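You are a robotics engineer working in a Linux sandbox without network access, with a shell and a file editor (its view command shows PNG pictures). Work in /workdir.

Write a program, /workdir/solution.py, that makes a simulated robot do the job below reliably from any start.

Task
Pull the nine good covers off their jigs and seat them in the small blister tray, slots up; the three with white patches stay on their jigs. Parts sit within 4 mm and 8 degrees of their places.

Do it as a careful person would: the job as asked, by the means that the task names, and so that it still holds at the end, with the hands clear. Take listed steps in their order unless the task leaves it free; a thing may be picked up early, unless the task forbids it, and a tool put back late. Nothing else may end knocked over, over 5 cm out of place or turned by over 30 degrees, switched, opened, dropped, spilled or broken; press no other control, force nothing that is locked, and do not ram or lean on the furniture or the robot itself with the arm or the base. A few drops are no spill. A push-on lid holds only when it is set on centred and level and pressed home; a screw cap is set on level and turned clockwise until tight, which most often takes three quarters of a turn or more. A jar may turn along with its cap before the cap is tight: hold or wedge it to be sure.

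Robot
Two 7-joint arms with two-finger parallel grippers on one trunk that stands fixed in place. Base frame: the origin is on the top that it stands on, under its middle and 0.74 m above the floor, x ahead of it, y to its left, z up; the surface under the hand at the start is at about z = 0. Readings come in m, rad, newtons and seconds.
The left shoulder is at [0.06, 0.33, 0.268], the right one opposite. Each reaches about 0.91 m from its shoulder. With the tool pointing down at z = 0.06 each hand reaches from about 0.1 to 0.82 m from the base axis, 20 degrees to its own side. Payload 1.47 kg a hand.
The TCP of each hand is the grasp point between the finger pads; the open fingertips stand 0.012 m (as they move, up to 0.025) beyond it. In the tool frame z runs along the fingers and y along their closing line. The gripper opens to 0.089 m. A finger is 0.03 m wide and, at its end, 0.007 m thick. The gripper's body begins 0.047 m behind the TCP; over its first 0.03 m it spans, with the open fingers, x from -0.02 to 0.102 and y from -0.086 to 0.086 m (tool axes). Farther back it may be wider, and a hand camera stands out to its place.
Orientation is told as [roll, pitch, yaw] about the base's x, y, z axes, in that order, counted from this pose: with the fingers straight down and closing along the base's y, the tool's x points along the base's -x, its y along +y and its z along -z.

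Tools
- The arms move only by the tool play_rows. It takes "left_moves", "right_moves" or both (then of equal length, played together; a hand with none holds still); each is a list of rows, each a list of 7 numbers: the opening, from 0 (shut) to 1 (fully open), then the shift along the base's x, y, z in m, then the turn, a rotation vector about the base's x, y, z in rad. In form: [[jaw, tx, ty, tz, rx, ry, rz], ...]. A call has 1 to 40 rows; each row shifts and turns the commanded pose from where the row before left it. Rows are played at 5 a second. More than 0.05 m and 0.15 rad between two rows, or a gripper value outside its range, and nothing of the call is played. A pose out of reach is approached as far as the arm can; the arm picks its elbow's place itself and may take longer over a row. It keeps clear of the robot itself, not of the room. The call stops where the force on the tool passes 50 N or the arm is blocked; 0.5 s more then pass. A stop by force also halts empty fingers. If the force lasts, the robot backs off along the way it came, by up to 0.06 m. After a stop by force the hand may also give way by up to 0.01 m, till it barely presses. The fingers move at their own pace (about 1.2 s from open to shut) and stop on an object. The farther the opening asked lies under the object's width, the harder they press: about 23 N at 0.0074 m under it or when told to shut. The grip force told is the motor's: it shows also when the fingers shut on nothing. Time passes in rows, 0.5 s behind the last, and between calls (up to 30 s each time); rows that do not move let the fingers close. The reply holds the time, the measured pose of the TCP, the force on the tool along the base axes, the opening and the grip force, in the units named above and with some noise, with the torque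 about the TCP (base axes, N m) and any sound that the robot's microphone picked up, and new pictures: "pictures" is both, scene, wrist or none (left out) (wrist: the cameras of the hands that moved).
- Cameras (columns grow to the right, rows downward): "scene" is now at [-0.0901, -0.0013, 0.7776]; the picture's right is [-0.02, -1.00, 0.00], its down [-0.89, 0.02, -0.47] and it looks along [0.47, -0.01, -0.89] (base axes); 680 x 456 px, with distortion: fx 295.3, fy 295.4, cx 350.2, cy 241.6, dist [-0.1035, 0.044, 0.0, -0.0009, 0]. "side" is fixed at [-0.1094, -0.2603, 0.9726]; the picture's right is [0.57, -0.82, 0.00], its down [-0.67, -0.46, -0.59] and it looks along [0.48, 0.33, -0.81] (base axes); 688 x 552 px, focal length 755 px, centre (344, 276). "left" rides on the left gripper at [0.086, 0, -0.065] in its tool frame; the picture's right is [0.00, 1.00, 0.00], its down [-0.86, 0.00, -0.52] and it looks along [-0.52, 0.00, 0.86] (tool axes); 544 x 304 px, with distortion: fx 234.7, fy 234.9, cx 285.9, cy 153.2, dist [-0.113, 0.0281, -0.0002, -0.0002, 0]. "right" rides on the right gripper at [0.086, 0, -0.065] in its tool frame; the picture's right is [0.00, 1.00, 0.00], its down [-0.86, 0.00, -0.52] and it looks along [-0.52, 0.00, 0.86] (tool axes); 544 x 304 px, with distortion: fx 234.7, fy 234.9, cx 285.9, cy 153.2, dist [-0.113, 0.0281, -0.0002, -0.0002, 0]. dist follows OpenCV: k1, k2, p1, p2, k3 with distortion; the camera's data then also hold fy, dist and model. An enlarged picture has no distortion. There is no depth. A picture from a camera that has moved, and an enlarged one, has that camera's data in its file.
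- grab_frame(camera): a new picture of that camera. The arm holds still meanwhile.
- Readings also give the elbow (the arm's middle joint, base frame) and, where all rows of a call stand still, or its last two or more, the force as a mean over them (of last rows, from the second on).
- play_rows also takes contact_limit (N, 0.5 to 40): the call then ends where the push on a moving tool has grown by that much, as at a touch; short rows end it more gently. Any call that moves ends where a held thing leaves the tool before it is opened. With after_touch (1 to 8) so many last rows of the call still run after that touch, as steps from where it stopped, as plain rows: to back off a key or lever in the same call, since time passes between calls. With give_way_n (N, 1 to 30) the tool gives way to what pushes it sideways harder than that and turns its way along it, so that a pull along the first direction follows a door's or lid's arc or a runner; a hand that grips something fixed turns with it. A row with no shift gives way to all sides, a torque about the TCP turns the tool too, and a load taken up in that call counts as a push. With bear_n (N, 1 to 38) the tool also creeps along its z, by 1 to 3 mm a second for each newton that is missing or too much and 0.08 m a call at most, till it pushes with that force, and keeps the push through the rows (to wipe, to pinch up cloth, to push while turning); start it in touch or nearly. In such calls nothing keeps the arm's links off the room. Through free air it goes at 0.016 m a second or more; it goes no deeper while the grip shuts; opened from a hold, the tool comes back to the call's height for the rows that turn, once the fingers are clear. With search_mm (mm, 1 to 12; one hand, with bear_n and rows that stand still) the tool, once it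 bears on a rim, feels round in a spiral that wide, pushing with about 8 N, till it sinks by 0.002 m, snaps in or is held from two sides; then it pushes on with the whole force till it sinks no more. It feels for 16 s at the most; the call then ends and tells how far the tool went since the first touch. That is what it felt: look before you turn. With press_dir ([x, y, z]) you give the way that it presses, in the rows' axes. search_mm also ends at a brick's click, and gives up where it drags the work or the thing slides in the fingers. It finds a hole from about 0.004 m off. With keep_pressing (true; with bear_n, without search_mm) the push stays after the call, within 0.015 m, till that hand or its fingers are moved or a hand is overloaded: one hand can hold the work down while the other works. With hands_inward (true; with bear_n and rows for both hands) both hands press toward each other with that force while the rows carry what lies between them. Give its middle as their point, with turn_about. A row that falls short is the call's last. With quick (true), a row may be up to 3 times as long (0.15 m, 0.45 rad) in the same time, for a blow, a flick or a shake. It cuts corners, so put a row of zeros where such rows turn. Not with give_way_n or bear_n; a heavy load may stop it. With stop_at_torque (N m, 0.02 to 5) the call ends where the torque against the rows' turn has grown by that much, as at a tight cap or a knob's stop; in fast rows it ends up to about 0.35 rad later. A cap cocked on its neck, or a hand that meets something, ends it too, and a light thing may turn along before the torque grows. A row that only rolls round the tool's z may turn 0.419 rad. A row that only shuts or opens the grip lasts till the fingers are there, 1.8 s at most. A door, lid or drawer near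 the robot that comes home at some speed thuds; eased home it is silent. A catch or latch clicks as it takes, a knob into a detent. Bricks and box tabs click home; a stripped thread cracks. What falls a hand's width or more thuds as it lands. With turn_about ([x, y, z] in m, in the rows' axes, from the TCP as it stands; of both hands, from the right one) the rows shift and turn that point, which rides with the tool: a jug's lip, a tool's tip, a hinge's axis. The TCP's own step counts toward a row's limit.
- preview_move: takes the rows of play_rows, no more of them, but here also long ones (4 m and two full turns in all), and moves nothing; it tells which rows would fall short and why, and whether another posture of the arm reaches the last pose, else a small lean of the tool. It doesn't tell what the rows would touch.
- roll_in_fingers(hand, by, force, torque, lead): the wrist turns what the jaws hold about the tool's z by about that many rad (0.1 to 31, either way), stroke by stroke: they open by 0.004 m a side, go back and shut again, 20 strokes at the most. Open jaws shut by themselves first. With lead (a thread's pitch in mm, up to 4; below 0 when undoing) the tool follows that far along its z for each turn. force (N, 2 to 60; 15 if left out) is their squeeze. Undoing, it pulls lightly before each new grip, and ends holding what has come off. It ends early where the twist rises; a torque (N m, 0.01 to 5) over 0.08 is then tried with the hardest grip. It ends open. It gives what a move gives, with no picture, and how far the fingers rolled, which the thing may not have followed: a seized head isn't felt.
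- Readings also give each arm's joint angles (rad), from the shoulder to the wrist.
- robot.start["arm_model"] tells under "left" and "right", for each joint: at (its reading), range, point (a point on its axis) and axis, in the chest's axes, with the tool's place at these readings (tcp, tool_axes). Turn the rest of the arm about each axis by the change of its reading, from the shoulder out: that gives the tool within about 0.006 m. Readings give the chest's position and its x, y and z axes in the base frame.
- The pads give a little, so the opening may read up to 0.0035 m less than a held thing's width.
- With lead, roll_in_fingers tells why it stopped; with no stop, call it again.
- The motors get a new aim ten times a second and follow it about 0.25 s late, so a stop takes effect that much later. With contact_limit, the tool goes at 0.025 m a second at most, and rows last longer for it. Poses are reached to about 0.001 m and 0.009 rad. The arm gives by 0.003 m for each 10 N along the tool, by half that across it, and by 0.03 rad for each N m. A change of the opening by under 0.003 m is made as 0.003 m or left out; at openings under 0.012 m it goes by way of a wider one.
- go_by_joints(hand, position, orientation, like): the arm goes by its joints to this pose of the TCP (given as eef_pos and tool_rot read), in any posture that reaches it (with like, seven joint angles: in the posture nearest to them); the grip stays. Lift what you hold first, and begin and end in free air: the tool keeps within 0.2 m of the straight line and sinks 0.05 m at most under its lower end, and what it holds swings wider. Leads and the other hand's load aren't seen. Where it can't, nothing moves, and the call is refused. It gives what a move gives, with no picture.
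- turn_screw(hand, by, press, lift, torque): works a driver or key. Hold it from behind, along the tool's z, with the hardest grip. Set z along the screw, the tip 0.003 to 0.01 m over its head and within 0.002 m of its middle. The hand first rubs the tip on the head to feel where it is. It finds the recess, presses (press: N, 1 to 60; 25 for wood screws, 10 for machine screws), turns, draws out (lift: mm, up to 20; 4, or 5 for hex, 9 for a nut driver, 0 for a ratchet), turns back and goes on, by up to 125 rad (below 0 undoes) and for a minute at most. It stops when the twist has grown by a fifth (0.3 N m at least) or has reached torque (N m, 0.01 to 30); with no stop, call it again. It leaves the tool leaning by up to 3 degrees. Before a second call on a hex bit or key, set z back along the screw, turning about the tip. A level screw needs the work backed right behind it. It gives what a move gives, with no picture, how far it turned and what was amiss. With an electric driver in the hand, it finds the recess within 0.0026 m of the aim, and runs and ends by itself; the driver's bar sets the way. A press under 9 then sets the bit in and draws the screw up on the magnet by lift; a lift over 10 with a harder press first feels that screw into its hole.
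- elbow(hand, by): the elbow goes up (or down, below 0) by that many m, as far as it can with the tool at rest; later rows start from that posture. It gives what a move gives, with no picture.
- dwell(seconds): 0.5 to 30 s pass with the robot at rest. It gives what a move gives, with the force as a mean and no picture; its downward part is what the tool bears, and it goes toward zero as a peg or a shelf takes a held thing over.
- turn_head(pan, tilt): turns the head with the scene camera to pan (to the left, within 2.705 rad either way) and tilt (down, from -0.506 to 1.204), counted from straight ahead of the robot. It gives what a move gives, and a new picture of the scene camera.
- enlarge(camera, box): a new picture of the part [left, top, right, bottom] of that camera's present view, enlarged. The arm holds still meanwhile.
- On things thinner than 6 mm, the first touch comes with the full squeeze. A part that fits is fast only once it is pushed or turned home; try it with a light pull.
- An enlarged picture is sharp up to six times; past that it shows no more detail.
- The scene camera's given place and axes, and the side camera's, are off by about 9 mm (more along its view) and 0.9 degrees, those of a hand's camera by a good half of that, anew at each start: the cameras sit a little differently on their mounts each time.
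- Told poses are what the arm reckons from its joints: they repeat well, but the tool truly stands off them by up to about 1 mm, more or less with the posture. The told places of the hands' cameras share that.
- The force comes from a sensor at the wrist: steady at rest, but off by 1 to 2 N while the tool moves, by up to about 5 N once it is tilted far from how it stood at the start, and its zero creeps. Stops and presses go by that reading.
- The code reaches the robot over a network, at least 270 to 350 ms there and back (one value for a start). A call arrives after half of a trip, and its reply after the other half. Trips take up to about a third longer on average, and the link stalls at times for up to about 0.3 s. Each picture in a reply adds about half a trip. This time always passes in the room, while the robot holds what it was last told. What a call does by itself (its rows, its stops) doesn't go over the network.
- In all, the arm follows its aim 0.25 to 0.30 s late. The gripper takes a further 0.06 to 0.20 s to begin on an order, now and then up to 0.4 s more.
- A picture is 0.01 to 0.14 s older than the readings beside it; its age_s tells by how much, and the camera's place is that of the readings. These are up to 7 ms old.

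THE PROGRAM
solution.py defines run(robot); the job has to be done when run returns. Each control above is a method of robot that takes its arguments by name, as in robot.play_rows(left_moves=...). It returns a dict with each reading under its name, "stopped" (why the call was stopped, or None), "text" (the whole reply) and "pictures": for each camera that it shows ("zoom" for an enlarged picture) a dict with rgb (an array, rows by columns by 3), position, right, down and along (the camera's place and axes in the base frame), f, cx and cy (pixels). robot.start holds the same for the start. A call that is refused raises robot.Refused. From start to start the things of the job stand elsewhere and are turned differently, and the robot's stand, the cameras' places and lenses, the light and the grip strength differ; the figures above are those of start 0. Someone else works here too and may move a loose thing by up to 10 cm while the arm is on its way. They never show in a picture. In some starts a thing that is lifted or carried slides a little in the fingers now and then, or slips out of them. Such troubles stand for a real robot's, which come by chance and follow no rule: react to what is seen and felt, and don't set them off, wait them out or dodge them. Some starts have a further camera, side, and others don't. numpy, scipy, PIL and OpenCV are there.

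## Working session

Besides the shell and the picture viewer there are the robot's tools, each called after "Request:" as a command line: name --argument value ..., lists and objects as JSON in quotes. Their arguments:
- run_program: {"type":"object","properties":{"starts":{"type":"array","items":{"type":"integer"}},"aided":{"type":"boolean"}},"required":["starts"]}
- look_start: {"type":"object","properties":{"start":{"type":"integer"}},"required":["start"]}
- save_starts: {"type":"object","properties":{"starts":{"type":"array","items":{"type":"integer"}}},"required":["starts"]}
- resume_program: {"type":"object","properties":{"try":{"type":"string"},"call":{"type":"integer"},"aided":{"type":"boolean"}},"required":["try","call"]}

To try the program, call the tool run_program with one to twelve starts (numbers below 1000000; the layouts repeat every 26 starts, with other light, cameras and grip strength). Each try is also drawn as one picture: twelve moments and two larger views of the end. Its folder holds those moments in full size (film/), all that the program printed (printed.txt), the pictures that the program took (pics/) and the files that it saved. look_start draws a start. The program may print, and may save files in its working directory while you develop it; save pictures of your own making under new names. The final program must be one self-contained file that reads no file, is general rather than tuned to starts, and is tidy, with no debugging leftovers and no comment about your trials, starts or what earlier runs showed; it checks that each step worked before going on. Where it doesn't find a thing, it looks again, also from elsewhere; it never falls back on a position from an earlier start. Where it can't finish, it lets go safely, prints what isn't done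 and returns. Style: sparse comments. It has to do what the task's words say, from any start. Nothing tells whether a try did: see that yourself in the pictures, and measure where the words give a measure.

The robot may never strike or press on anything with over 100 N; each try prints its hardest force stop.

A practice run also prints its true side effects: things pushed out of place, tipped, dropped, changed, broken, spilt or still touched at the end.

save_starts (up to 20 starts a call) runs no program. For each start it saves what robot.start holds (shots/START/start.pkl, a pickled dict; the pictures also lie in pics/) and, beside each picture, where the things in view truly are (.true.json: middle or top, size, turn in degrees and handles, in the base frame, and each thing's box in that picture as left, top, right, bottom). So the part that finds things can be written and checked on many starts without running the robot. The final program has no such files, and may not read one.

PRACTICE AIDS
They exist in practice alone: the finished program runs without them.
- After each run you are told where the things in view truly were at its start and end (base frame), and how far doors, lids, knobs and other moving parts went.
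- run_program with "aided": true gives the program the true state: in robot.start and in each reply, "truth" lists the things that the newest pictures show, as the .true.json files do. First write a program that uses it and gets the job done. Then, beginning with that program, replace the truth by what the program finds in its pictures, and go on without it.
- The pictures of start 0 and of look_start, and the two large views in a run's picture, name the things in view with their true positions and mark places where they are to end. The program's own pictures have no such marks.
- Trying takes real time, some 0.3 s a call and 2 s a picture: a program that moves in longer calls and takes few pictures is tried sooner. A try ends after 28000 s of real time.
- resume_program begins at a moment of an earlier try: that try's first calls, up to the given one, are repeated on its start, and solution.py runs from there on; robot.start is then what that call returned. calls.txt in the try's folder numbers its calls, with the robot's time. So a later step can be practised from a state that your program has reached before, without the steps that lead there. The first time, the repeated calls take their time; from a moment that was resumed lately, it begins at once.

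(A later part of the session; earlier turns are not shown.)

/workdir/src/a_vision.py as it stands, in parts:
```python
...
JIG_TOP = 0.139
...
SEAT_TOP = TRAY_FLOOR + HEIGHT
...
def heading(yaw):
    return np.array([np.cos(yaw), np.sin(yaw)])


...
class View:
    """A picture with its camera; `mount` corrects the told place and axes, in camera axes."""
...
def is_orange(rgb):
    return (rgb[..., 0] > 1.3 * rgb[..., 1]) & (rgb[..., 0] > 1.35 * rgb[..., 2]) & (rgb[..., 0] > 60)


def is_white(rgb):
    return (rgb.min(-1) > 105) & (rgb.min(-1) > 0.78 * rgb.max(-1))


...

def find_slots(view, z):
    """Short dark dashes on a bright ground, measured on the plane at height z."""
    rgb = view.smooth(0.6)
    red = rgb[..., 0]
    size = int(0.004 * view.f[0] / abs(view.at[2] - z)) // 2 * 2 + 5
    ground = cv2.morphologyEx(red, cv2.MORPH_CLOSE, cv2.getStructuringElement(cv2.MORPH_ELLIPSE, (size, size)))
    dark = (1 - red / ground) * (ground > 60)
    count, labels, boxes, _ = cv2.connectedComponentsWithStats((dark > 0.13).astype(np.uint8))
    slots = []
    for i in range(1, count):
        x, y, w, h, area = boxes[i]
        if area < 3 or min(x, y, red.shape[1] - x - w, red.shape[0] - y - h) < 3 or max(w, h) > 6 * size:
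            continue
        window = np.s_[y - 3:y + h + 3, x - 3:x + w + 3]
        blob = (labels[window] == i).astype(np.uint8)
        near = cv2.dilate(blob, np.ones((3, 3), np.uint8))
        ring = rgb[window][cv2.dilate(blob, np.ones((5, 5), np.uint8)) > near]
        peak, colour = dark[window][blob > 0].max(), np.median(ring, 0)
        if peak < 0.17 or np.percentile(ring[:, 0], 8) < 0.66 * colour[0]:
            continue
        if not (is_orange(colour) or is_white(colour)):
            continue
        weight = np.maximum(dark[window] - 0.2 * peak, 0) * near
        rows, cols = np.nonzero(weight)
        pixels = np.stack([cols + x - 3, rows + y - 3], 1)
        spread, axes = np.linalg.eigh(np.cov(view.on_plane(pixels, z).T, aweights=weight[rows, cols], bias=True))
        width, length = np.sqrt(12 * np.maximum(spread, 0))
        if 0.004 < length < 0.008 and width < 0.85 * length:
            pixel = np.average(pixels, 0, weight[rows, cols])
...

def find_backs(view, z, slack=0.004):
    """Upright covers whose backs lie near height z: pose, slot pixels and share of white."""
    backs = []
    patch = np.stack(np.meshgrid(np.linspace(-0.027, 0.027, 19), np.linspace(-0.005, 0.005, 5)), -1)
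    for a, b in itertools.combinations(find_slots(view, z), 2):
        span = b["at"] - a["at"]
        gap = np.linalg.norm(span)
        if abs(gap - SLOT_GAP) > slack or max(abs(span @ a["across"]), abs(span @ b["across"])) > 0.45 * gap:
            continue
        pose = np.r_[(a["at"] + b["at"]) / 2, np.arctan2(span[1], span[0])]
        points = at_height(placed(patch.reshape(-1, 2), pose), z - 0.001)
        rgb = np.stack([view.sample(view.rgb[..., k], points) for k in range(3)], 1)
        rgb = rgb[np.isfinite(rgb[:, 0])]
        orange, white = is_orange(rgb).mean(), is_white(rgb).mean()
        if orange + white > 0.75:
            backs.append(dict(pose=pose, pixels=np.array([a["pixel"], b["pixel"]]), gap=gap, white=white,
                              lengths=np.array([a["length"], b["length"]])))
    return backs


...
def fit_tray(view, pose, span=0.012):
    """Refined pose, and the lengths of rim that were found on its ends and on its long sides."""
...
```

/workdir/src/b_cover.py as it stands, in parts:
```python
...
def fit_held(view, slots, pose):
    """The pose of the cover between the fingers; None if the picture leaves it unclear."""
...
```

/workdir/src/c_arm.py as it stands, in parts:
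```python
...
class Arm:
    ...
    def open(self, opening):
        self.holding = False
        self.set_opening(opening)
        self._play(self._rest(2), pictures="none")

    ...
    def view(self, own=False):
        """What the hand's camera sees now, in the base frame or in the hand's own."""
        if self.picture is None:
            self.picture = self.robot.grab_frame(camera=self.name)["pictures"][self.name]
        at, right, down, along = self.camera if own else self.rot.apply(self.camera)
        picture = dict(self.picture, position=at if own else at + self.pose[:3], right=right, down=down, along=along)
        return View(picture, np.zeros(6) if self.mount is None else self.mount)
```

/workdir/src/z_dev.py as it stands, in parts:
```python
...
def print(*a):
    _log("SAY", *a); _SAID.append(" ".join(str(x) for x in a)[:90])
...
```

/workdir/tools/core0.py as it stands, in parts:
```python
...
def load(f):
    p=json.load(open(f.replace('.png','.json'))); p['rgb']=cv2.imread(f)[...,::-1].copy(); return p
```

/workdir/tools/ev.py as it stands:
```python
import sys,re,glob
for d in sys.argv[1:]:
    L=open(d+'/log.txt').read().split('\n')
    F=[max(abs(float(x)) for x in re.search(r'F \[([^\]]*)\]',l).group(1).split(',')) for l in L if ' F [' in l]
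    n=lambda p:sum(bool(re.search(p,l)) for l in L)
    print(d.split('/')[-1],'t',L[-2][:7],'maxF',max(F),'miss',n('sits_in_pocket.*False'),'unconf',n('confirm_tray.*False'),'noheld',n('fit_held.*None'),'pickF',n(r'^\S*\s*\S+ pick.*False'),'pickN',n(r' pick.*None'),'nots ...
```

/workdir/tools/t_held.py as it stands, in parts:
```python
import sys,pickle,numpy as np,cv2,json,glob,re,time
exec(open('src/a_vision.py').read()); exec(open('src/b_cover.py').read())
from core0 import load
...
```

```bash
cd /workdir && python3 tools/ev.py runs/010*; echo; echo == 45; grep -v "^ *[0-9.]* *#[0-9]* enlarge" runs/010_start45/log.txt | cut -c1-215 | sed -n '1,40p'
```

```text
010_start27 t   296.0 maxF 2.1 miss 1 unconf 0 noheld 0 pickF 0 pickN 0 notseated 2 slide 0 prevfail 0 raised 0 thud 0 | 
010_start28 t   283.4 maxF 1.6 miss 0 unconf 0 noheld 0 pickF 0 pickN 0 notseated 2 slide 1 prevfail 0 raised 0 thud 0 | 
010_start32 t   615.4 maxF 8.0 miss 11 unconf 9 noheld 0 pickF 0 pickN 21 notseated 1 slide 3 prevfail 212 raised 0 thud 0 | SAY 8 of 9 covers are seated
010_start37 t   323.7 maxF 2.5 miss 0 unconf 0 noheld 0 pickF 1 pickN 0 notseated 12 slide 2 prevfail 0 raised 0 thud 0 | SAY LOOSE [ 0.33  -0.056] / SAY 8 of 9 covers are seated
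010_start39 t   287.4 maxF 1.8 miss 0 unconf 0 noheld 0 pickF 0 pickN 0 notseated 2 slide 0 prevfail 0 raised 0 thud 0 | 
010_start45 t    32.3 maxF 0.4 miss 0 unconf 0 noheld 0 pickF 0 pickN 0 notseated 0 slide 0 prevfail 84 raised 0 thud 0 | SAY Stopped: the tray was not found / SAY 0 of 9 covers are seated
010_start49 t   223.6 maxF 2.7 miss 0 unconf 0 noheld 0 pickF 0 pickN 0 notseated 1 slide 2 prevfail 12 raised 2 thud 0 | SAY the right hand fell short of its aim / SAY Stopped: no pocket can be reached / SAY 5 of 9 covers are seated
010_start51 t   345.4 maxF 2.0 miss 0 unconf 0 noheld 0 pickF 2 pickN 0 notseated 5 slide 4 prevfail 32 raised 3 thud 0 | SAY LOOSE [0.446 0.078] / SAY LOOSE [0.384 0.016] / SAY the right hand fell short of its aim / SAY Stopped: no pocket can be reached / SAY 6 of 9 covers are seated
010_start55 t   298.7 maxF 2.1 miss 0 unconf 0 noheld 2 pickF 0 pickN 0 notseated 2 slide 1 prevfail 0 raised 0 thud 0 | 
010_start60 t   289.7 maxF 2.6 miss 0 unconf 0 noheld 0 pickF 0 pickN 0 notseated 2 slide 1 prevfail 0 raised 0 thud 0 | 
010_start64 t   354.2 maxF 2.4 miss 0 unconf 0 noheld 0 pickF 0 pickN 0 notseated 8 slide 1 prevfail 2 raised 0 thud 0 | 
010_start69 t   286.6 maxF 2.1 miss 0 unconf 0 noheld 1 pickF 0 pickN 0 notseated 2 slide 0 prevfail 0 raised 0 thud 0 | 

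== 45
    0.0       TRUE small blister tray [0.178, -0.131, 0.008] -83.0 tilt 0 [0.0, 0.015]
    0.0 search_tray(View) -> (0.8859, [ 0.192  -0.118   1.7104])
    7.6   #6 l 19 [0.342, 0.4331, 0.3595] [-0.005, 0.003, 0.173] F [-0.2, 0.0, 0.2] op 0.0888  
    7.6   #7 preview right hand would fall short: row 2 (row 2: joint 7 at its end (1 is at the shoulder); short by 0.005 m and 0.0 rad; another posture of the arm reaches the last pose)
    7.6   #8 preview right hand would fall short: row 2, 3, 4 (row 2: the arm would meet the robot's body; short by 0.116 m and 0.471 rad; another posture of the arm reaches the last pose)
   11.4   #10 r 10 [0.4018, -0.2503, 0.283] [-0.002, 0.401, -0.169] F [-0.2, -0.1, 0.2] op 0.0888 PIC 
   11.4   #11 preview right hand would fall short: row 2 (row 2: the arm would meet the robot's body; short by 0.01 m and 0.454 rad; another posture of the arm reaches the last pose)
   11.4   #12 preview right hand would fall short: row 2, 3 (row 2: the arm would meet the robot's body; short by 0.06 m and 0.75 rad; another posture of the arm reaches the last pose)
   11.4   #13 preview right hand would fall short: row 1, 2 (row 1: the arm would meet the robot's body; short by 0.036 m and 0.192 rad; another posture of the arm reaches the last pose)
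   11.4   #14 preview right hand would fall short: row 2, 3 (row 2: the arm would meet the robot's body; short by 0.06 m and 0.75 rad; another posture of the arm reaches the last pose)
   11.4   #15 preview right hand would fall short: row 2, 3, 4 (row 2: the arm would meet the robot's body; short by 0.029 m and 0.628 rad; another posture of the arm reaches the last pose)
   11.4   #16 preview right hand would fall short: row 2, 3, 4 (row 2: the arm would meet the robot's body; short by 0.06 m and 0.75 rad; another posture of the arm reaches the last pose)
   15.4   #18 r 4 [0.3725, -0.3325, 0.2844] [0.003, 0.201, -0.171] F [-0.1, 0.4, 0.1] op 0.0888 PIC 
   18.2   #20 r 7 [0.3729, -0.135, 0.2839] [-0.002, 0.201, -0.173] F [0.0, -0.2, 0.2] op 0.0888 PIC 
   18.2   #21 preview right hand would fall short: row 1 (row 1: joint 7 at its end (1 is at the shoulder); short by 0.087 m and 0.0 rad; another posture of the arm reaches the last pose)
   18.2   #22 preview right hand would fall short: row 1, 2, 3, 4 (row 1: the arm would meet the robot's body; short by 0.002 m and 0.227 rad; another posture of the arm reaches the last pose)
   22.2   #24 r 10 [0.3743, -0.4204, 0.2843] [0.0, 0.201, -0.173] F [0.1, 0.3, 0.0] op 0.0888 PIC 
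   22.2   #25 preview right hand would fall short: row 2 (row 2: joint 7 at its end (1 is at the shoulder); short by 0.173 m and 0.0 rad; another posture of the arm reaches the last pose)
   22.2   #26 preview right hand would fall short: row 2, 3, 4 (row 2: the arm would meet the robot's body; short by 0.104 m and 0.506 rad; another posture of the arm reaches the last pose)
   22.2   #27 preview right hand would fall short: row 2 (row 2: the arm would meet the robot's body; short by 0.009 m and 0.157 rad; another posture of the arm reaches the last pose)
   22.2   #28 preview right hand would fall short: row 2, 3 (row 2: the arm would meet the robot's body; short by 0.104 m and 0.506 rad; another posture of the arm reaches the last pose)
   22.2   #29 preview right hand would fall short: row 2 (row 2: the arm would meet the robot's body; short by 0.101 m and 0.506 rad; another posture of the arm reaches the last pose)
   22.2   #30 preview right hand would fall short: row 2, 3 (row 2: the arm would meet the robot's body; short by 0.104 m and 0.506 rad; another posture of the arm reaches the last pose)
   22.2   #31 preview right hand would fall short: row 1, 2 (row 1: the arm would meet the robot's body; short by 0.007 m and 0.017 rad; another posture of the arm reaches the last pose)
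   22.2   #32 preview right hand would fall short: row 2, 3 (row 2: the arm would meet the robot's body; short by 0.104 m and 0.506 rad; another posture of the arm reaches the last pose)
   32.3   #34 r 13 [0.3838, -0.4282, 0.2837] [0.0, 0.293, -1.572] F [-0.3, 0.0, 0.2] op 0.0888 PIC 
   32.3   #35 preview right hand would fall short: row 1, 2 (row 1: the arm would meet the robot's body; short by 0.271 m and 0.0 rad; another posture of the arm reaches the last pose)
   32.3   #36 preview right hand would fall short: row 1, 2 (row 1: the arm would meet the robot's body; short by 0.276 m and 0.279 rad; another posture of the arm reaches the last pose)
   32.3   #37 preview right hand would fall short: row 1, 2 (row 1: the arm would meet the robot's body; short by 0.048 m and 0.384 rad; another posture of the arm reaches the last pose)
   32.3   #38 preview right hand would fall short: row 1, 2, 3 (row 1: the arm would meet the robot's body; short by 0.276 m and 0.279 rad; another posture of the arm reaches the last pose)
   32.3   #39 preview right hand would fall short: row 1, 2 (row 1: the arm would meet the robot's body; short by 0.143 m and 0.384 rad; another posture of the arm reaches the last pose)
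   32.3   #40 preview right hand would fall short: row 1, 2, 3 (row 1: the arm would meet the robot's body; short by 0.276 m and 0.279 rad; another posture of the arm reaches the last pose)
   32.3   #41 preview right hand would fall short: row 1, 2 (row 1: the arm would meet the robot's body; short by 0.24 m and 0.384 rad; another posture of the arm reaches the last pose)
   32.3   #42 preview right hand would fall short: row 1, 2, 3 (row 1: the arm would meet the robot's body; short by 0.276 m and 0.279 rad; another posture of the arm reaches the last pose)
   32.3   #43 preview right hand would fall short: row 1, 2 (row 1: the arm would meet the robot's body; short by 0.006 m and 0.367 rad; another posture of the arm reaches the last pose)
   32.3   #44 preview right hand would fall short: row 1, 2, 3 (row 1: the arm would meet the robot's body; short by 0.276 m and 0.279 rad; another posture of the arm reaches the last pose)
   32.3   #45 preview right hand would fall short: row 1, 2 (row 1: the arm would meet the robot's body; short by 0.284 m and 0.384 rad; another posture of the arm reaches the last pose)
   32.3   #46 preview right hand would fall short: row 1, 2, 3 (row 1: the arm would meet the robot's body; short by 0.276 m and 0.279 rad; another posture of the arm reaches the last pose)
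   32.3 calibrate() -> None
   32.3   #47 preview right hand would fall short: row 1 (row 1: the arm would meet the robot's body; short by 0.194 m and 0.07 rad; another posture of the arm reaches the last pose)
```

View /workdir/runs/010_start45/film.png

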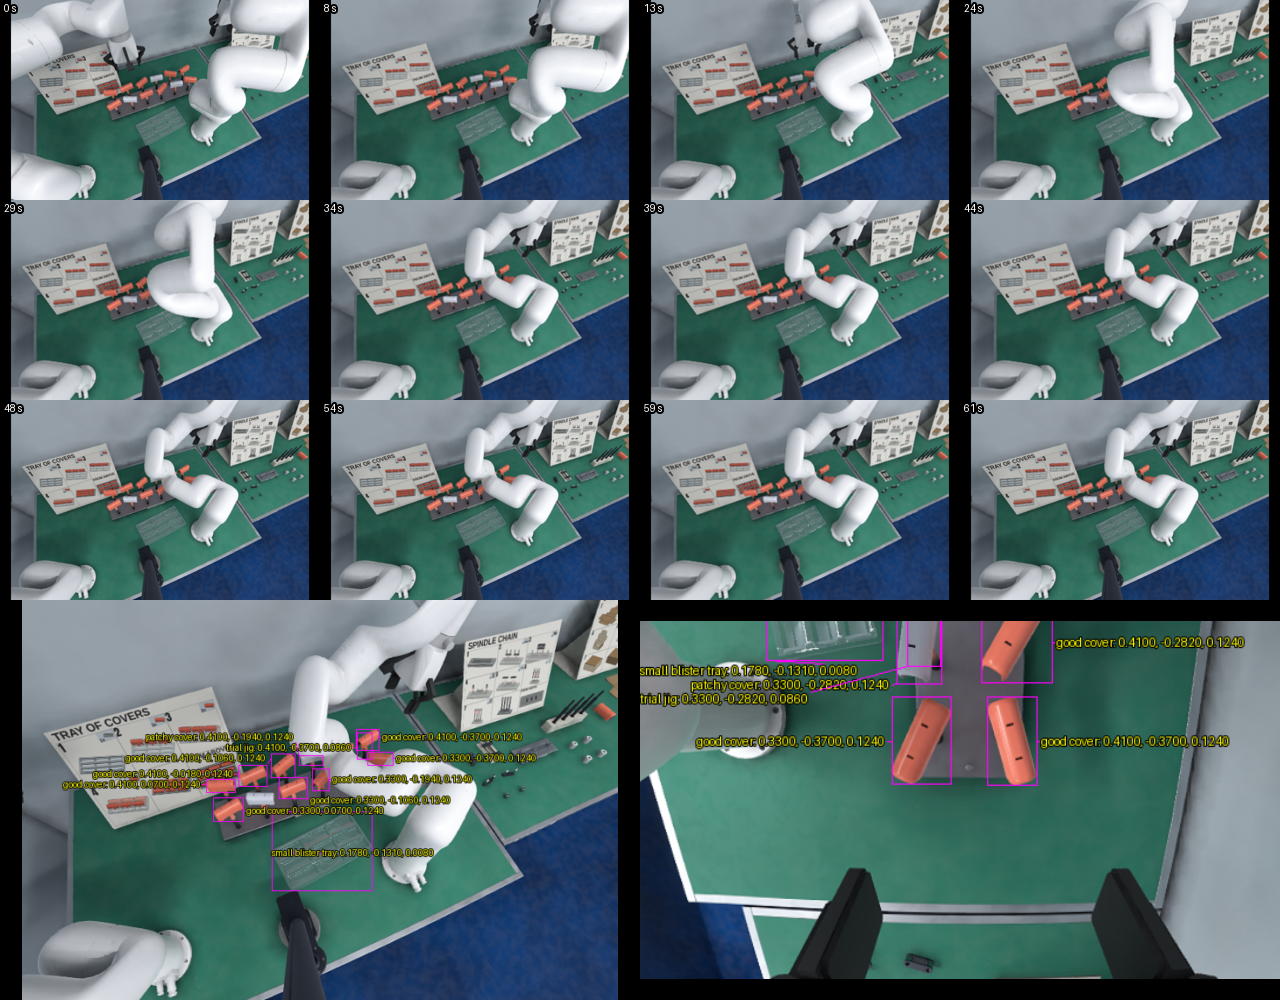

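```bash
cd /workdir && python3 - <<'E'
import pickle,numpy as np
np.set_printoptions(precision=2,suppress=True,linewidth=200)
st=pickle.load(open('shots/0/start.pkl','rb'))
for h in('left','right'):
    m=st['arm_model'][h]; print(h,{k:(np.array(v).round(3).tolist()) for k,v in m.items()})
for s in range(26):
    st=pickle.load(open(f'shots/{s}/start.pkl','rb'))
    print(s,*[x for h in('left','right') for x in (np.array(st[h+'_eef_pos']),np.array(st[h+'_joint angles']))])
E
```

```text
Traceback (most recent call last):
  File "<stdin>", line 5, in <module>
numpy._core._exceptions._UFuncOutputCastingError: Cannot cast ufunc 'multiply' output from dtype('float64') to dtype('bool') with casting rule 'same_kind'
```

```bash
cd /workdir && echo == 37; grep -n -B6 -A3 "pick.*False" runs/010_start37/log.txt | cut -c1-170; echo == 51; grep -B3 "pick.*False" runs/010_start51/log.txt | cut -c1-170;  grep "TRUE small\|slide_tray\|SAY" runs/010_start51/log.txt | cut -c1-100 | uniq -f2 | head -30; echo == 49; grep -B7 -A6 "SAY the right" runs/010_start49/log.txt | cut -c1-200
```

```text
== 37
12-   25.8   #16 r 12 [0.3926, -0.1004, 0.2786] [-0.002, -0.002, -2.871] F [-0.1, 0.1, -0.1] op 0.0888 PIC 
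13-   25.8 calibrate() -> None
14-   31.2   #18 r 14 [0.1899, -0.0707, 0.205] [0.0, 0.349, -1.433] F [0.1, 0.4, 0.0] op 0.0888 PIC 
15-   31.2 fit_tray(View, [ 0.19   -0.0705  1.7104]) -> ([ 0.1962 -0.0715  1.723 ], [0.238 0.486])
16-   31.2 slide_tray(f) -> False
17-   34.1   #20 r 7 [0.3305, -0.0553, 0.1883] [0.002, 0.0, -1.485] F [-0.1, 0.2, 0.1] op 0.0452 PIC 
18:   34.1 pick([ 0.3301 -0.0558 -1.4871], 0.1384) -> False
19-   34.1 SAY LOOSE [ 0.33  -0.056]
20-   36.8   #22 r 6 [0.3696, 0.0003, 0.3301] [-0.002, -0.004, -1.567] F [0.2, 0.3, 0.1] op 0.0452  
21-   36.8   #23 enlarge {camera=scene, box=(220, 165, 440, 335)}
== 51
  101.8 is_seated(View, [0.2662 0.2516 1.3178], 0) -> True
  101.8 seat_cover() -> None
  106.2   #58 r 14 [0.4456, 0.0777, 0.1882] [0.0, 0.001, -2.674] F [0.1, -0.1, -0.3] op 0.0448 PIC 
  106.2 pick([0.4459 0.0782 0.4669], 0.1383) -> False
--
  114.2 is_seated(View, [0.2659 0.2526 1.3178], 4) -> True
  114.2 inspect() -> None
  118.0   #65 r 10 [0.3848, 0.015, 0.1884] [0.002, -0.003, -2.212] F [0.0, -0.4, 0.2] op 0.0448 PIC 
  118.0 pick([0.3835 0.0159 0.9277], 0.1383) -> False
    0.0       TRUE small blister tray [0.192, 0.171, 0.008] -105.0 tilt 0 [0.0, 0.015]
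   29.1 slide_tray(f) -> False
   49.3       TRUE small blister tray [0.192, 0.171, 0.007] -105.0 tilt 0 [0.0, 0.015]
   76.6       TRUE small blister tray [0.265, 0.251, 0.008] -105.0 tilt 0 [0.0, 0.015]
   76.6 slide_tray(f) -> True
   96.4       TRUE small blister tray [0.266, 0.251, 0.007] -105.0 tilt 0 [0.0, 0.015]
  101.8       TRUE small blister tray [0.266, 0.251, 0.008] -105.0 tilt 0 [0.0, 0.015]
  106.2 SAY LOOSE [0.446 0.078]
  118.0 SAY LOOSE [0.384 0.016]
  146.3       TRUE small blister tray [0.266, 0.252, 0.007] -105.0 tilt 0 [0.0, 0.015]
  151.7       TRUE small blister tray [0.266, 0.252, 0.008] -105.0 tilt 0 [0.0, 0.015]
  168.1 SAY the right hand fell short of its aim
  203.6       TRUE small blister tray [0.274, 0.282, 0.008] -104.0 tilt 0 [0.0, 0.015]
  207.0 slide_tray(f) -> True
  233.7       TRUE small blister tray [0.274, 0.282, 0.007] -104.0 tilt 0 [0.0, 0.015]
  257.2       TRUE small blister tray [0.289, 0.307, 0.008] -105.0 tilt 0 [0.0, 0.015]
  264.6 slide_tray(f) -> True
  292.1       TRUE small blister tray [0.289, 0.307, 0.007] -105.0 tilt 0 [0.0, 0.015]
  316.0       TRUE small blister tray [0.277, 0.33, 0.008] -105.0 tilt 0 [0.0, 0.015]
  323.5 slide_tray(f) -> True
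  337.1 SAY Stopped: no pocket can be reached
  345.4 SAY 6 of 9 covers are seated
== 49
  217.9 fit_tray(View, [ 0.1604 -0.0545  1.5503], 0.0040) -> ([ 0.1605 -0.0551  1.5487], [0.029 0.287])
  217.9 confirm_tray() -> True
  219.7   #126 r 3 [0.1604, -0.1352, 0.0666] [0.0, 0.001, -1.599] F [-0.4, 0.7, -0.5] op 0.0248  
  220.7   #127 r 1 [0.1602, -0.1347, 0.0643] [-0.002, -0.007, -1.59] F [-0.2, 0.7, -0.7] op 0.0248  
  221.8   #128 r 1 [0.1612, -0.1351, 0.062] [-0.002, -0.007, -1.59] F [-0.2, 1.0, -0.7] op 0.0248  
  223.6   #129 r 18 [0.1623, -0.1344, 0.0572] [-0.01, -0.005, -1.59] F [-0.1, 0.7, -0.6] op 0.0248  
  223.6 seat_cover RAISED Trouble the right hand fell short of its aim
  223.6 SAY the right hand fell short of its aim
  223.6   #130 preview right hand would fall short: row 4 (row 4: joint 1, 2 at its end (1 is at the shoulder); short by 0.025 m and 0.0 rad; another posture of the arm reaches the last pose)
  223.6   #131 preview right hand would fall short: row 2, 5 (row 2: the arm would meet the robot's body; short by 0.156 m and 0.017 rad; another posture of the arm reaches the last pose)
  223.6   #132 preview right hand would fall short: row 3, 4 (row 3: joint 1, 2 at its end (1 is at the shoulder); short by 0.036 m and 0.0 rad; another posture of the arm reaches the last pose
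  223.6   #133 preview right hand would fall short: row 2, 4, 5 (row 2: the arm would meet the robot's body; short by 0.156 m and 0.017 rad; another posture of the arm reaches the last pose)
  223.6   #134 preview right hand would fall short: row 4 (row 4: joint 1, 2 at its end (1 is at the shoulder); short by 0.025 m and 0.0 rad; another posture of the arm reaches the last pose)
  223.6   #135 preview right hand would fall short: row 2, 5 (row 2: the arm would meet the robot's body; short by 0.156 m and 0.017 rad; another posture of the arm reaches the last pose)
```

```bash
cd /workdir && python3 - <<'E'
import pickle,numpy as np
np.set_printoptions(precision=2,suppress=True,linewidth=200)
st=pickle.load(open('shots/0/start.pkl','rb'))
for h in('left','right'):
    print(h,st['arm_model'][h])
for s in list(range(0,26,3))+[11,19,23,25]:
    st=pickle.load(open(f'shots/{s}/start.pkl','rb'))
    print(s,*[x for h in('left','right') for x in (np.array(st[h+'_eef_pos']),np.array(st[h+'_joint angles']))])
E
f37=$(ls runs/010_start37/pics/*right.png | sed -n 8p); ls runs/010_start37/pics/*right.png | head -9 | xargs -n1 basename | tr '\n' ' '; echo; python3 - <<'E'
import glob,json,numpy as np,cv2
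def near(run,pos,yaw):
    c=np.array(pos)+[-.086*np.cos(yaw),-.086*np.sin(yaw),.065]
    return min(glob.glob(f'/workdir/runs/{run}/pics/*right.json'),key=lambda f:np.linalg.norm(c-json.load(open(f))['position'])).replace('.json','.png')
F=[near('010_start37',[0.3305, -0.0553, 0.1883],-1.485),near('010_start51',[0.4456, 0.0777, 0.1882],-2.674),near('010_start51',[0.3848, 0.015, 0.1884],-2.212)]
print(F)
cv2.imwrite('/workdir/pics/m_a.png',np.hstack([cv2.resize(cv2.imread(f)[110:250,210:340],None,fx=4,fy=4,interpolation=cv2.INTER_CUBIC) for f in F]))
E
```

```text
left {'at': [1.15733, -0.41382, -0.6627, 2.14518, -0.25709, 1.3371, -2.54172], 'range': [[-3.05433, 3.05433], [-2.02458, 2.05949], [-3.05433, 3.05433], [-0.05236, 3.15905], [-3.05433, 3.05433], [-1.65806, 3.10669], [-3.05433, 3.05433]], 'point': [[0.06, 0.33, 0.0], [0.06, 0.33, 0.0], [0.0126, 0.4379, 0.2683], [0.0575, 0.4162, 0.2849], [0.3583, 0.2352, 0.2786], [0.3583, 0.2352, 0.2786], [0.4212, 0.1924, 0.1817]], 'axis': [[0.0, 0.0, -1.0], [0.9157, 0.4018, 0.0], [0.1616, -0.3683, -0.9156], [0.4956, 0.8326, -0.2474], [-0.8043, 0.5474, 0.2313], [0.5627, 0.8267, -0.0001], [-0.0002, 0.0003, 1.0]], 'slides': [False, False, False, False, False, False, False], 'tcp': [0.4212, 0.1924, 0.0319], 'tool_axes': [[-1.0, -0.0022, -0.0002], [-0.0022, 1.0, -0.0003], [0.0002, -0.0003, -1.0]]}
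right {'at': [0.83374, -0.30089, -0.17959, 2.09579, -0.05428, 1.34321, -2.46894], 'range': [[-3.05433, 3.05433], [-2.02458, 2.05949], [-3.05433, 3.05433], [-0.05236, 3.15905], [-3.05433, 3.05433], [-1.65806, 3.10669], [-3.05433, 3.05433]], 'point': [[0.06, -0.33, 0.0], [0.06, -0.33, 0.0], [0.0016, -0.3943, 0.2799], [0.0417, -0.3641, 0.2952], [0.3187, -0.1481, 0.293], [0.3187, -0.1481, 0.293], [0.378, -0.1007, 0.1959]], 'axis': [[0.0, 0.0, 1.0], [-0.7404, 0.6722, 0.0], [-0.1992, -0.2194, 0.9551], [-0.6138, 0.7877, 0.0529], [0.7609, 0.6081, -0.2264], [-0.6243, 0.7812, 0.0001], [-0.0007, -0.0005, -1.0]], 'slides': [False, False, False, False, False, False, False], 'tcp': [0.3778, -0.1008, 0.0461], 'tool_axes': [[-1.0, -0.0015, 0.0007], [-0.0015, 1.0, -0.0005], [-0.0007, -0.0005, -1.0]]}
0 [0.42 0.19 0.3 ] [ 1.16 -0.41 -0.66  2.15 -0.26  1.34 -2.54] [ 0.38 -0.1   0.31] [ 0.83 -0.3  -0.18  2.1  -0.05  1.34 -2.47]
3 [0.39 0.25 0.38] [ 1.48 -0.77 -0.76  2.   -0.51  1.73 -2.35] [ 0.37 -0.13  0.33] [ 0.98 -0.4  -0.33  2.13 -0.13  1.39 -2.44]
6 [ 0.39 -0.06  0.31] [ 0.68  0.11  0.21  1.68 -0.02  1.35 -2.24] [ 0.36 -0.42  0.37] [-0.92 -0.61  0.43  2.12  0.24  1.59  2.58]
9 [0.41 0.22 0.29] [ 1.44 -0.68 -0.85  2.21 -0.5   1.44 -2.36] [ 0.37 -0.13  0.4 ] [ 1.01 -0.36 -0.34  1.89 -0.12  1.59 -2.44]
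12 [0.42 0.2  0.31] [ 1.37 -0.53 -0.81  2.12 -0.38  1.41 -2.44] [ 0.38 -0.09  0.29] [ 0.81 -0.26 -0.15  2.12 -0.04  1.27 -2.46]
15 [0.37 0.13 0.33] [ 0.98 -0.39 -0.33  2.13 -0.13  1.39 -2.44] [ 0.42 -0.19  0.31] [ 1.44 -0.51 -0.86  2.1  -0.39  1.4  -2.42]
18 [0.32 0.04 0.4 ] [ 0.72 -0.29  0.1   1.85  0.03  1.58 -2.33] [ 0.47 -0.37  0.29] [-1.23 -0.46  0.95  2.1   0.38  1.34  2.72]
21 [0.4  0.31 0.31] [ 1.35 -0.89 -0.85  2.2  -0.63  1.61 -2.44] [ 0.38 -0.11  0.34] [ 0.97 -0.34 -0.31  2.05 -0.1   1.42 -2.44]
24 [0.36 0.16 0.33] [ 0.93 -0.51 -0.32  2.2  -0.15  1.42 -2.47] [ 0.35 -0.17  0.33] [ 1.09 -0.55 -0.43  2.2  -0.22  1.45 -2.41]
11 [ 0.46 -0.01  0.3 ] [ 0.59  0.18  0.13  1.62 -0.02  1.35 -2.42] [ 0.34 -0.32  0.36] [ 1.13 -0.92 -0.59  2.19 -0.47  1.76 -2.49]
19 [ 0.32 -0.04  0.4 ] [ 0.87 -0.06  0.09  1.63  0.01  1.58 -2.18] [ 0.4  -0.45  0.39] [-1.15 -0.48  0.58  1.95  0.26  1.6   2.53]
23 [0.46 0.03 0.33] [ 0.46  0.08  0.19  1.65 -0.01  1.41 -2.49] [ 0.31 -0.24  0.39] [ 1.08 -0.77 -0.41  2.14 -0.29  1.72 -2.4 ]
25 [0.42 0.19 0.36] [ 1.66 -0.64 -0.92  1.96 -0.5   1.61 -2.31] [ 0.38 -0.11  0.31] [ 0.93 -0.34 -0.28  2.13 -0.09  1.33 -2.45]
000_right.png 009_right.png 011_right.png 014_right.png 016_right.png 019_right.png 022_right.png 024_right.png 030_right.png 
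['/workdir/runs/010_start37/pics/024_right.png', '/workdir/runs/010_start51/pics/074_right.png', '/workdir/runs/010_start51/pics/082_right.png']
```

View /workdir/pics/m_a.png

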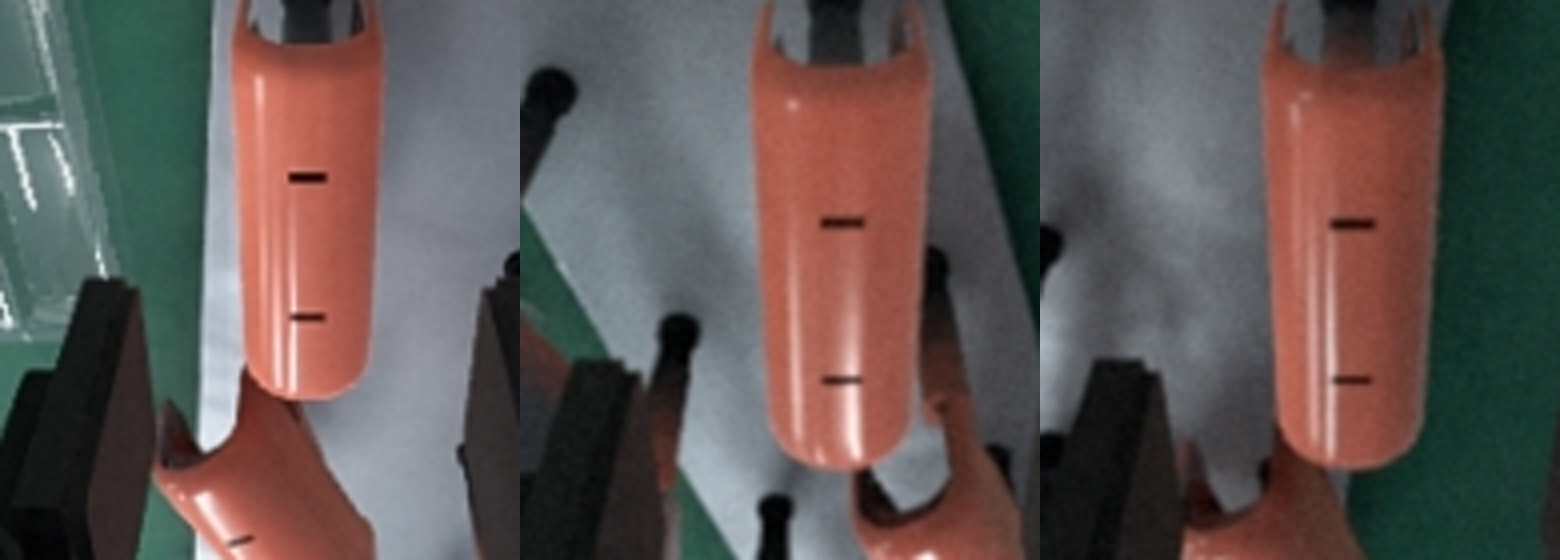

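```bash
cd /workdir && cat > tools/t_slots.py <<'E'
import sys,glob,json,time,re
sys.path.append('tools')
from core0 import load
exec(open('src/a_vision.py').read())
old=find_slots
src=open('src/a_vision.py').read()
a=src.index('def find_slots'); b=src.index('def find_backs')
new=src[a:b].replace('''    size = int(0.004 * view.f[0] / abs(view.at[2] - z)) // 2 * 2 + 5
    ground = cv2.morphologyEx(red, cv2.MORPH_CLOSE, cv2.getStructuringElement(cv2.MORPH_ELLIPSE, (size, size)))
''','''    size = int(0.008 * view.f[0] / abs(view.at[2] - z)) // 2 * 2 + 5
    ground = np.full_like(red, np.inf)
    for end in np.round(size // 2 * heading(np.radians(np.arange(0, 180, 15))).T).astype(int):
        line = cv2.line(np.zeros((size, size), np.uint8), size // 2 - end, size // 2 + end, 1)
        ground = np.minimum(ground, cv2.morphologyEx(red, cv2.MORPH_CLOSE, line | line[::-1, ::-1]))
''').replace("> 6 * size","> 2 * size").replace("0.66 * colour[0]","0.6 * colour[0]").replace("if not (is_orange(colour) or is_white(colour)):","if not (is_orange(ring) | is_white(ring) | is_gloss(ring)).mean() > 0.6:")
def is_gloss(rgb): return (rgb[...,0]>150)&(rgb[...,0]>rgb[...,1])
exec(new); new_f=find_slots
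open('/tmp/new_slots.py','w').write(new)
tot=np.zeros(2,int); T=np.zeros(2); G=[[],[]]
for run in sorted(glob.glob('runs/010_*')):
    n=np.zeros(2,int); lost=[]
    for f in sorted(glob.glob(run+'/pics/*[tf]t.png')+glob.glob(run+'/pics/*right.png'))[2:60]:
        v=View(load(f)); z=JIG_TOP if v.at[2]>.22 else SEAT_TOP
        c=[]
        for i,fs in enumerate((old,new_f)):
            find_slots=fs; t=time.time(); B=find_backs(v,z); T[i]+=time.time()-t; c.append(len(B))
        n+=c
        if c[1]<c[0]: lost.append(f[-13:-4])
    print(run,n,lost[:6]); tot+=n
print(tot,T)
E
python3 tools/t_slots.py; echo == 32; grep -n "sits_in\|confirm_tray\|TRUE small\|slide_tray" runs/010_start32/log.txt | cut -c1-90 | uniq -f3 | sed -n 1,14p; grep -B14 -m1 "sits_in_pocket.*False" runs/010_start32/log.txt | cut -c1-190; echo == 27;  grep -B9 -m1 "sits_in_pocket.*False" runs/010_start27/log.txt | cut -c1-190
```

```text
runs/010_start27 [122 126] ['/014_left']
runs/010_start28 [121 119] ['/014_left', '/017_left']
runs/010_start32 [102  90] ['009_right', '011_right', '022_right', '025_right', '167_right', '215_right']
runs/010_start37 [147 147] ['009_right', '011_right', '016_right', '019_right', '083_right', '115_right']
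runs/010_start39 [121 124] ['/014_left', '/022_left', '/059_left', '/137_left']
runs/010_start45 [38 41] ['020_right']
runs/010_start49 [109 109] ['008_right', '010_right', '015_right', '018_right', '024_right']
runs/010_start51 [104  93] ['013_right', '015_right', '018_right', '023_right', '091_right', '210_right']
runs/010_start55 [120 121] ['/016_left', '/019_left']
runs/010_start60 [116 114] ['/014_left', '/016_left', '/019_left', '/057_left']
runs/010_start64 [167  98] ['/007_left', '/009_left', '/012_left', '/014_left', '/017_left', '/020_left']
runs/010_start69 [140 135] ['/008_left', '/013_left', '/021_left', '/024_left', '/047_left', '/065_left']
[1407 1317] [10.85052991 10.85844779]
== 32
2:    0.0       TRUE small blister tray [0.192, -0.12, 0.008] -108.0 tilt 0 [0.0, 0.015]
25:   27.2 slide_tray(f) -> False
62:   49.7 confirm_tray() -> True
66:   55.9       TRUE small blister tray [0.191, -0.12, 0.007] -108.0 tilt 0 [0.0, 0.015]
68:   55.9 sits_in_pocket(4) -> True
72:   60.9       TRUE small blister tray [0.191, -0.12, 0.008] -108.0 tilt 0 [0.0, 0.015]
75:   60.9 confirm_tray() -> True
92:   81.2       TRUE small blister tray [0.159, -0.088, 0.008] -108.0 tilt 0 [0.0, 0.015]
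97:   81.2 slide_tray(f) -> True
145:  110.7 sits_in_pocket(1) -> False
160:  120.4 confirm_tray() -> True
166:  125.8 sits_in_pocket(1) -> False
181:  135.4 confirm_tray() -> True
187:  140.8 sits_in_pocket(1) -> False
   98.1   #105 preview right hand would fall short: row 3, 4, 5, 6, 7 (row 3: the arm would meet the robot's body; short by 0.04 m and 0.471 rad; another posture of the arm reaches the last 
   98.1   #106 preview right hand would fall short: row 3, 4, 5, 6, 7, 8 (row 3: the arm would meet the robot's body; short by 0.016 m and 0.192 rad; another posture of the arm reaches the l
  103.9   #108 r 14 [0.2009, -0.104, 0.089] [-0.002, 0.0, 1.258] F [0.0, 0.1, 0.3] op 0.0245 PIC 
  103.9       TRUE good cover [0.2, -0.106, 0.071] -108.0 tilt 0 [0.056, 0.087]
  103.9 choose_pocket() -> (1, [ 0.2016 -0.1022  0.04    1.2606 -0.    ])
  103.9 fit_held(View, [[289.1594 226.6523] [288.8533 266.8015]], [ 0.     0.    -0.005  0.     0.     0.   ]) -> [-0.0009 -0.0031 -0.0046  0.0151  0.0134  0.0039]
  103.9 fit_tray(View, [ 0.1619 -0.0895  1.2606], 0.0040) -> ([ 0.1637 -0.093   1.2606], [0.    0.199])
  103.9 confirm_tray() -> True
  105.8   #109 r 4 [0.2022, -0.1001, 0.0567] [0.0, -0.016, 1.26] F [0.2, -0.1, 0.3] op 0.0245  
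  106.9   #110 r 1 [0.2019, -0.1012, 0.057] [0.0, -0.016, 1.26] F [0.1, 0.0, 0.2] op 0.0245  
  109.4   #111 r 15 [0.2018, -0.1013, 0.0485] [0.0, -0.016, 1.26] F [0.2, 0.2, 1.3] op 0.0245  STOP stopped in row 8 (right hand): the force on the tool changed by as much as was asked; the 
  110.7   #112 r 9 [0.2018, -0.1013, 0.0485] [0.0, -0.016, 1.26] F [0.3, 0.0, 1.0] op 0.0245  STOP stopped in row 2 (right hand): the force on the tool changed by as much as was asked; the c
  110.7   #113 grab_frame {camera=right}
  110.7       TRUE good cover [0.201, -0.103, 0.031] -108.0 tilt 1 [0.015, 0.047]
  110.7 sits_in_pocket(1) -> False
== 27
  173.2 choose_pocket() -> (5, [ 0.1912  0.1454  0.0403  1.8802 -0.    ])
  173.2 fit_held(View, [[289.6539 212.6394] [289.3013 254.2985]], [ 0.      0.     -0.0053  0.      0.      0.    ]) -> [-0.0008  0.0003 -0.0046  0.0124  0.0106  0.0053]
  173.2 fit_tray(View, [0.2159 0.0683 1.8802], 0.0040) -> ([0.2153 0.0689 1.8818], [0.021 0.135])
  173.2 confirm_tray() -> True
  175.1   #95 l 4 [0.191, 0.1453, 0.0564] [0.002, -0.011, 1.88] F [-0.3, 0.0, 0.1] op 0.0244  
  177.3   #96 l 14 [0.1918, 0.1449, 0.0507] [-0.005, -0.007, 1.871] F [-0.4, 0.3, 0.7] op 0.0244  STOP stopped in row 6 (left hand): the force on the tool changed by as much as was asked; th
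  178.6   #97 l 11 [0.1916, 0.1453, 0.0508] [0.003, -0.008, 1.869] F [-0.5, 0.0, 0.9] op 0.0244  STOP stopped in row 2 (left hand): the force on the tool changed by as much as was asked; the
  178.6   #98 grab_frame {camera=left}
  178.6       TRUE good cover [0.192, 0.145, 0.031] -73.0 tilt 1 [0.015, 0.047]
  178.6 sits_in_pocket(5) -> False
```

```bash
cd /workdir && cat > tools/ev_tray.py <<'E'
import sys,re,numpy as np
num=lambda s:np.array([float(x) for x in re.findall(r'-?\d+\.?\d*(?:e-?\d+)?',s)])
for d in sys.argv[1:]:
    true=None; out=[]; ys=[]
    for l in open(d+'/log.txt'):
        if 'TRUE small' in l: true=num(l.split('tray')[1])[:2]
        if 'fit_held(' in l and 'None' not in l: ys.append(num(l.split('->')[1])[1]*1000)
        if 'fit_tray(' in l:
            r=num(l.split('->')[1]); near='0.0040' in l.split('->')[0]
            e=r[:2]-true; c,s=np.cos(r[2]),np.sin(r[2]); e=1000*np.array([c*e[0]+s*e[1],-s*e[0]+c*e[1]])
            if not near: out.append('[%.1f,%.1f]'%tuple(e))
            elif r[3]>.05: out.append('%.1f/%d'%(e[0],r[3]*1000))
    print(d[-7:],'heldy %.1f'%np.median(ys or [0]),' '.join(out[:18]))
E
python3 tools/ev_tray.py runs/009* runs/010*
```

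```text
_start0 heldy 0.5 [-1.0,-0.0] -0.9/119 -1.3/117 0.3/68 -0.2/75 -0.4/119 -0.4/119 -0.5/119 -0.7/119 [-0.2,-0.4]
start15 heldy 0.4 [0.1,-0.4] [-0.5,-0.3] -0.3/119 0.3/119 0.1/61 0.3/71 0.1/119 -0.1/119 0.5/119 0.1/119 [-0.2,0.2]
start21 heldy 0.8 [-0.1,0.5] [0.6,0.2] 0.8/119 0.4/119 -0.0/62 -0.3/71 0.1/119 0.0/119 0.4/118 0.5/132 [0.1,0.6] [0.1,0.6]
start27 heldy 0.4 [-0.5,0.7] -0.2/119 -1.0/119 -2.3/52 -1.6/62 -0.9/73 -0.0/119 -0.4/119 -1.6/66 [-0.4,0.4] -0.4/117 -0.2/117 [-0.5,0.4]
start28 heldy 0.4 [0.5,0.5] -0.1/67 [0.1,-0.6] 0.0/119 0.6/119 0.2/65 -0.0/63 -0.3/73 -0.2/119 -0.4/119 -0.0/119 -0.1/119 [-0.2,0.0]
start32 heldy -3.1 [0.1,-2.1] [-0.5,-3.2] [0.2,-3.3] [0.1,-3.7] [-0.1,-3.4] [0.3,-3.4] [0.2,-3.5] [-0.1,-3.4] -1.3/53 [-0.1,-3.8] -0.1/119 [-0.3,-4.2] -0.5/119 [0.5,-3.9] -0.5/116 [0.8,-3.9] [0.7,-3.2] [-0.1,-2.8]
start37 heldy 0.0 [0.5,-0.3] [0.2,-0.6] [0.6,0.3] 0.5/56 0.2/69 [0.2,-0.3] -0.4/119 -0.5/119 [-0.2,-0.3] -0.4/120 -0.3/125 [0.1,-0.3] [0.1,-0.0] [0.7,-0.1]
start39 heldy 0.6 [0.1,-0.2] -0.2/119 -0.5/119 -1.2/65 -0.3/74 0.2/119 0.1/119 -0.5/64 -0.8/119 -0.1/119 [-0.5,-0.5]
start45 heldy 0.0 
start49 heldy 0.0 [0.5,-0.6] [0.8,-0.2] -0.1/61 0.0/74 0.3/119 0.2/119 0.4/119 0.3/119 [0.5,-0.4]
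start51 heldy 0.3 [0.2,-0.5] [0.8,-0.6] 1.2/52 0.6/64 [1.5,0.5] [1.1,0.1] [0.1,-0.3] [0.5,-0.8] [1.1,-0.0]
start55 heldy 0.4 [-0.4,0.3] -1.5/63 [0.1,0.7] 0.5/119 0.2/105 -1.0/66 -0.7/61 -0.0/73 0.6/119 0.6/112 0.7/119 0.3/119 [-0.7,0.3]
start60 heldy 0.3 [-0.5,-0.0] -0.5/69 [-0.7,0.2] -1.0/119 -0.1/119 -0.2/61 -0.1/71 -0.0/119 -0.1/119 0.3/119 -0.2/119 [-0.4,-0.1]
start64 heldy 0.7 [0.5,0.0] [-0.6,0.1] -0.5/119 -0.3/119 0.2/55 -0.1/71 0.1/119 -0.3/119 0.1/119 -0.8/119 [-0.3,-0.0]
start69 heldy 0.2 [0.1,-0.1] 0.1/119 0.1/119 0.0/62 0.2/68 -0.1/119 0.1/118 -0.0/119 -0.0/119 [0.7,-0.8]
```

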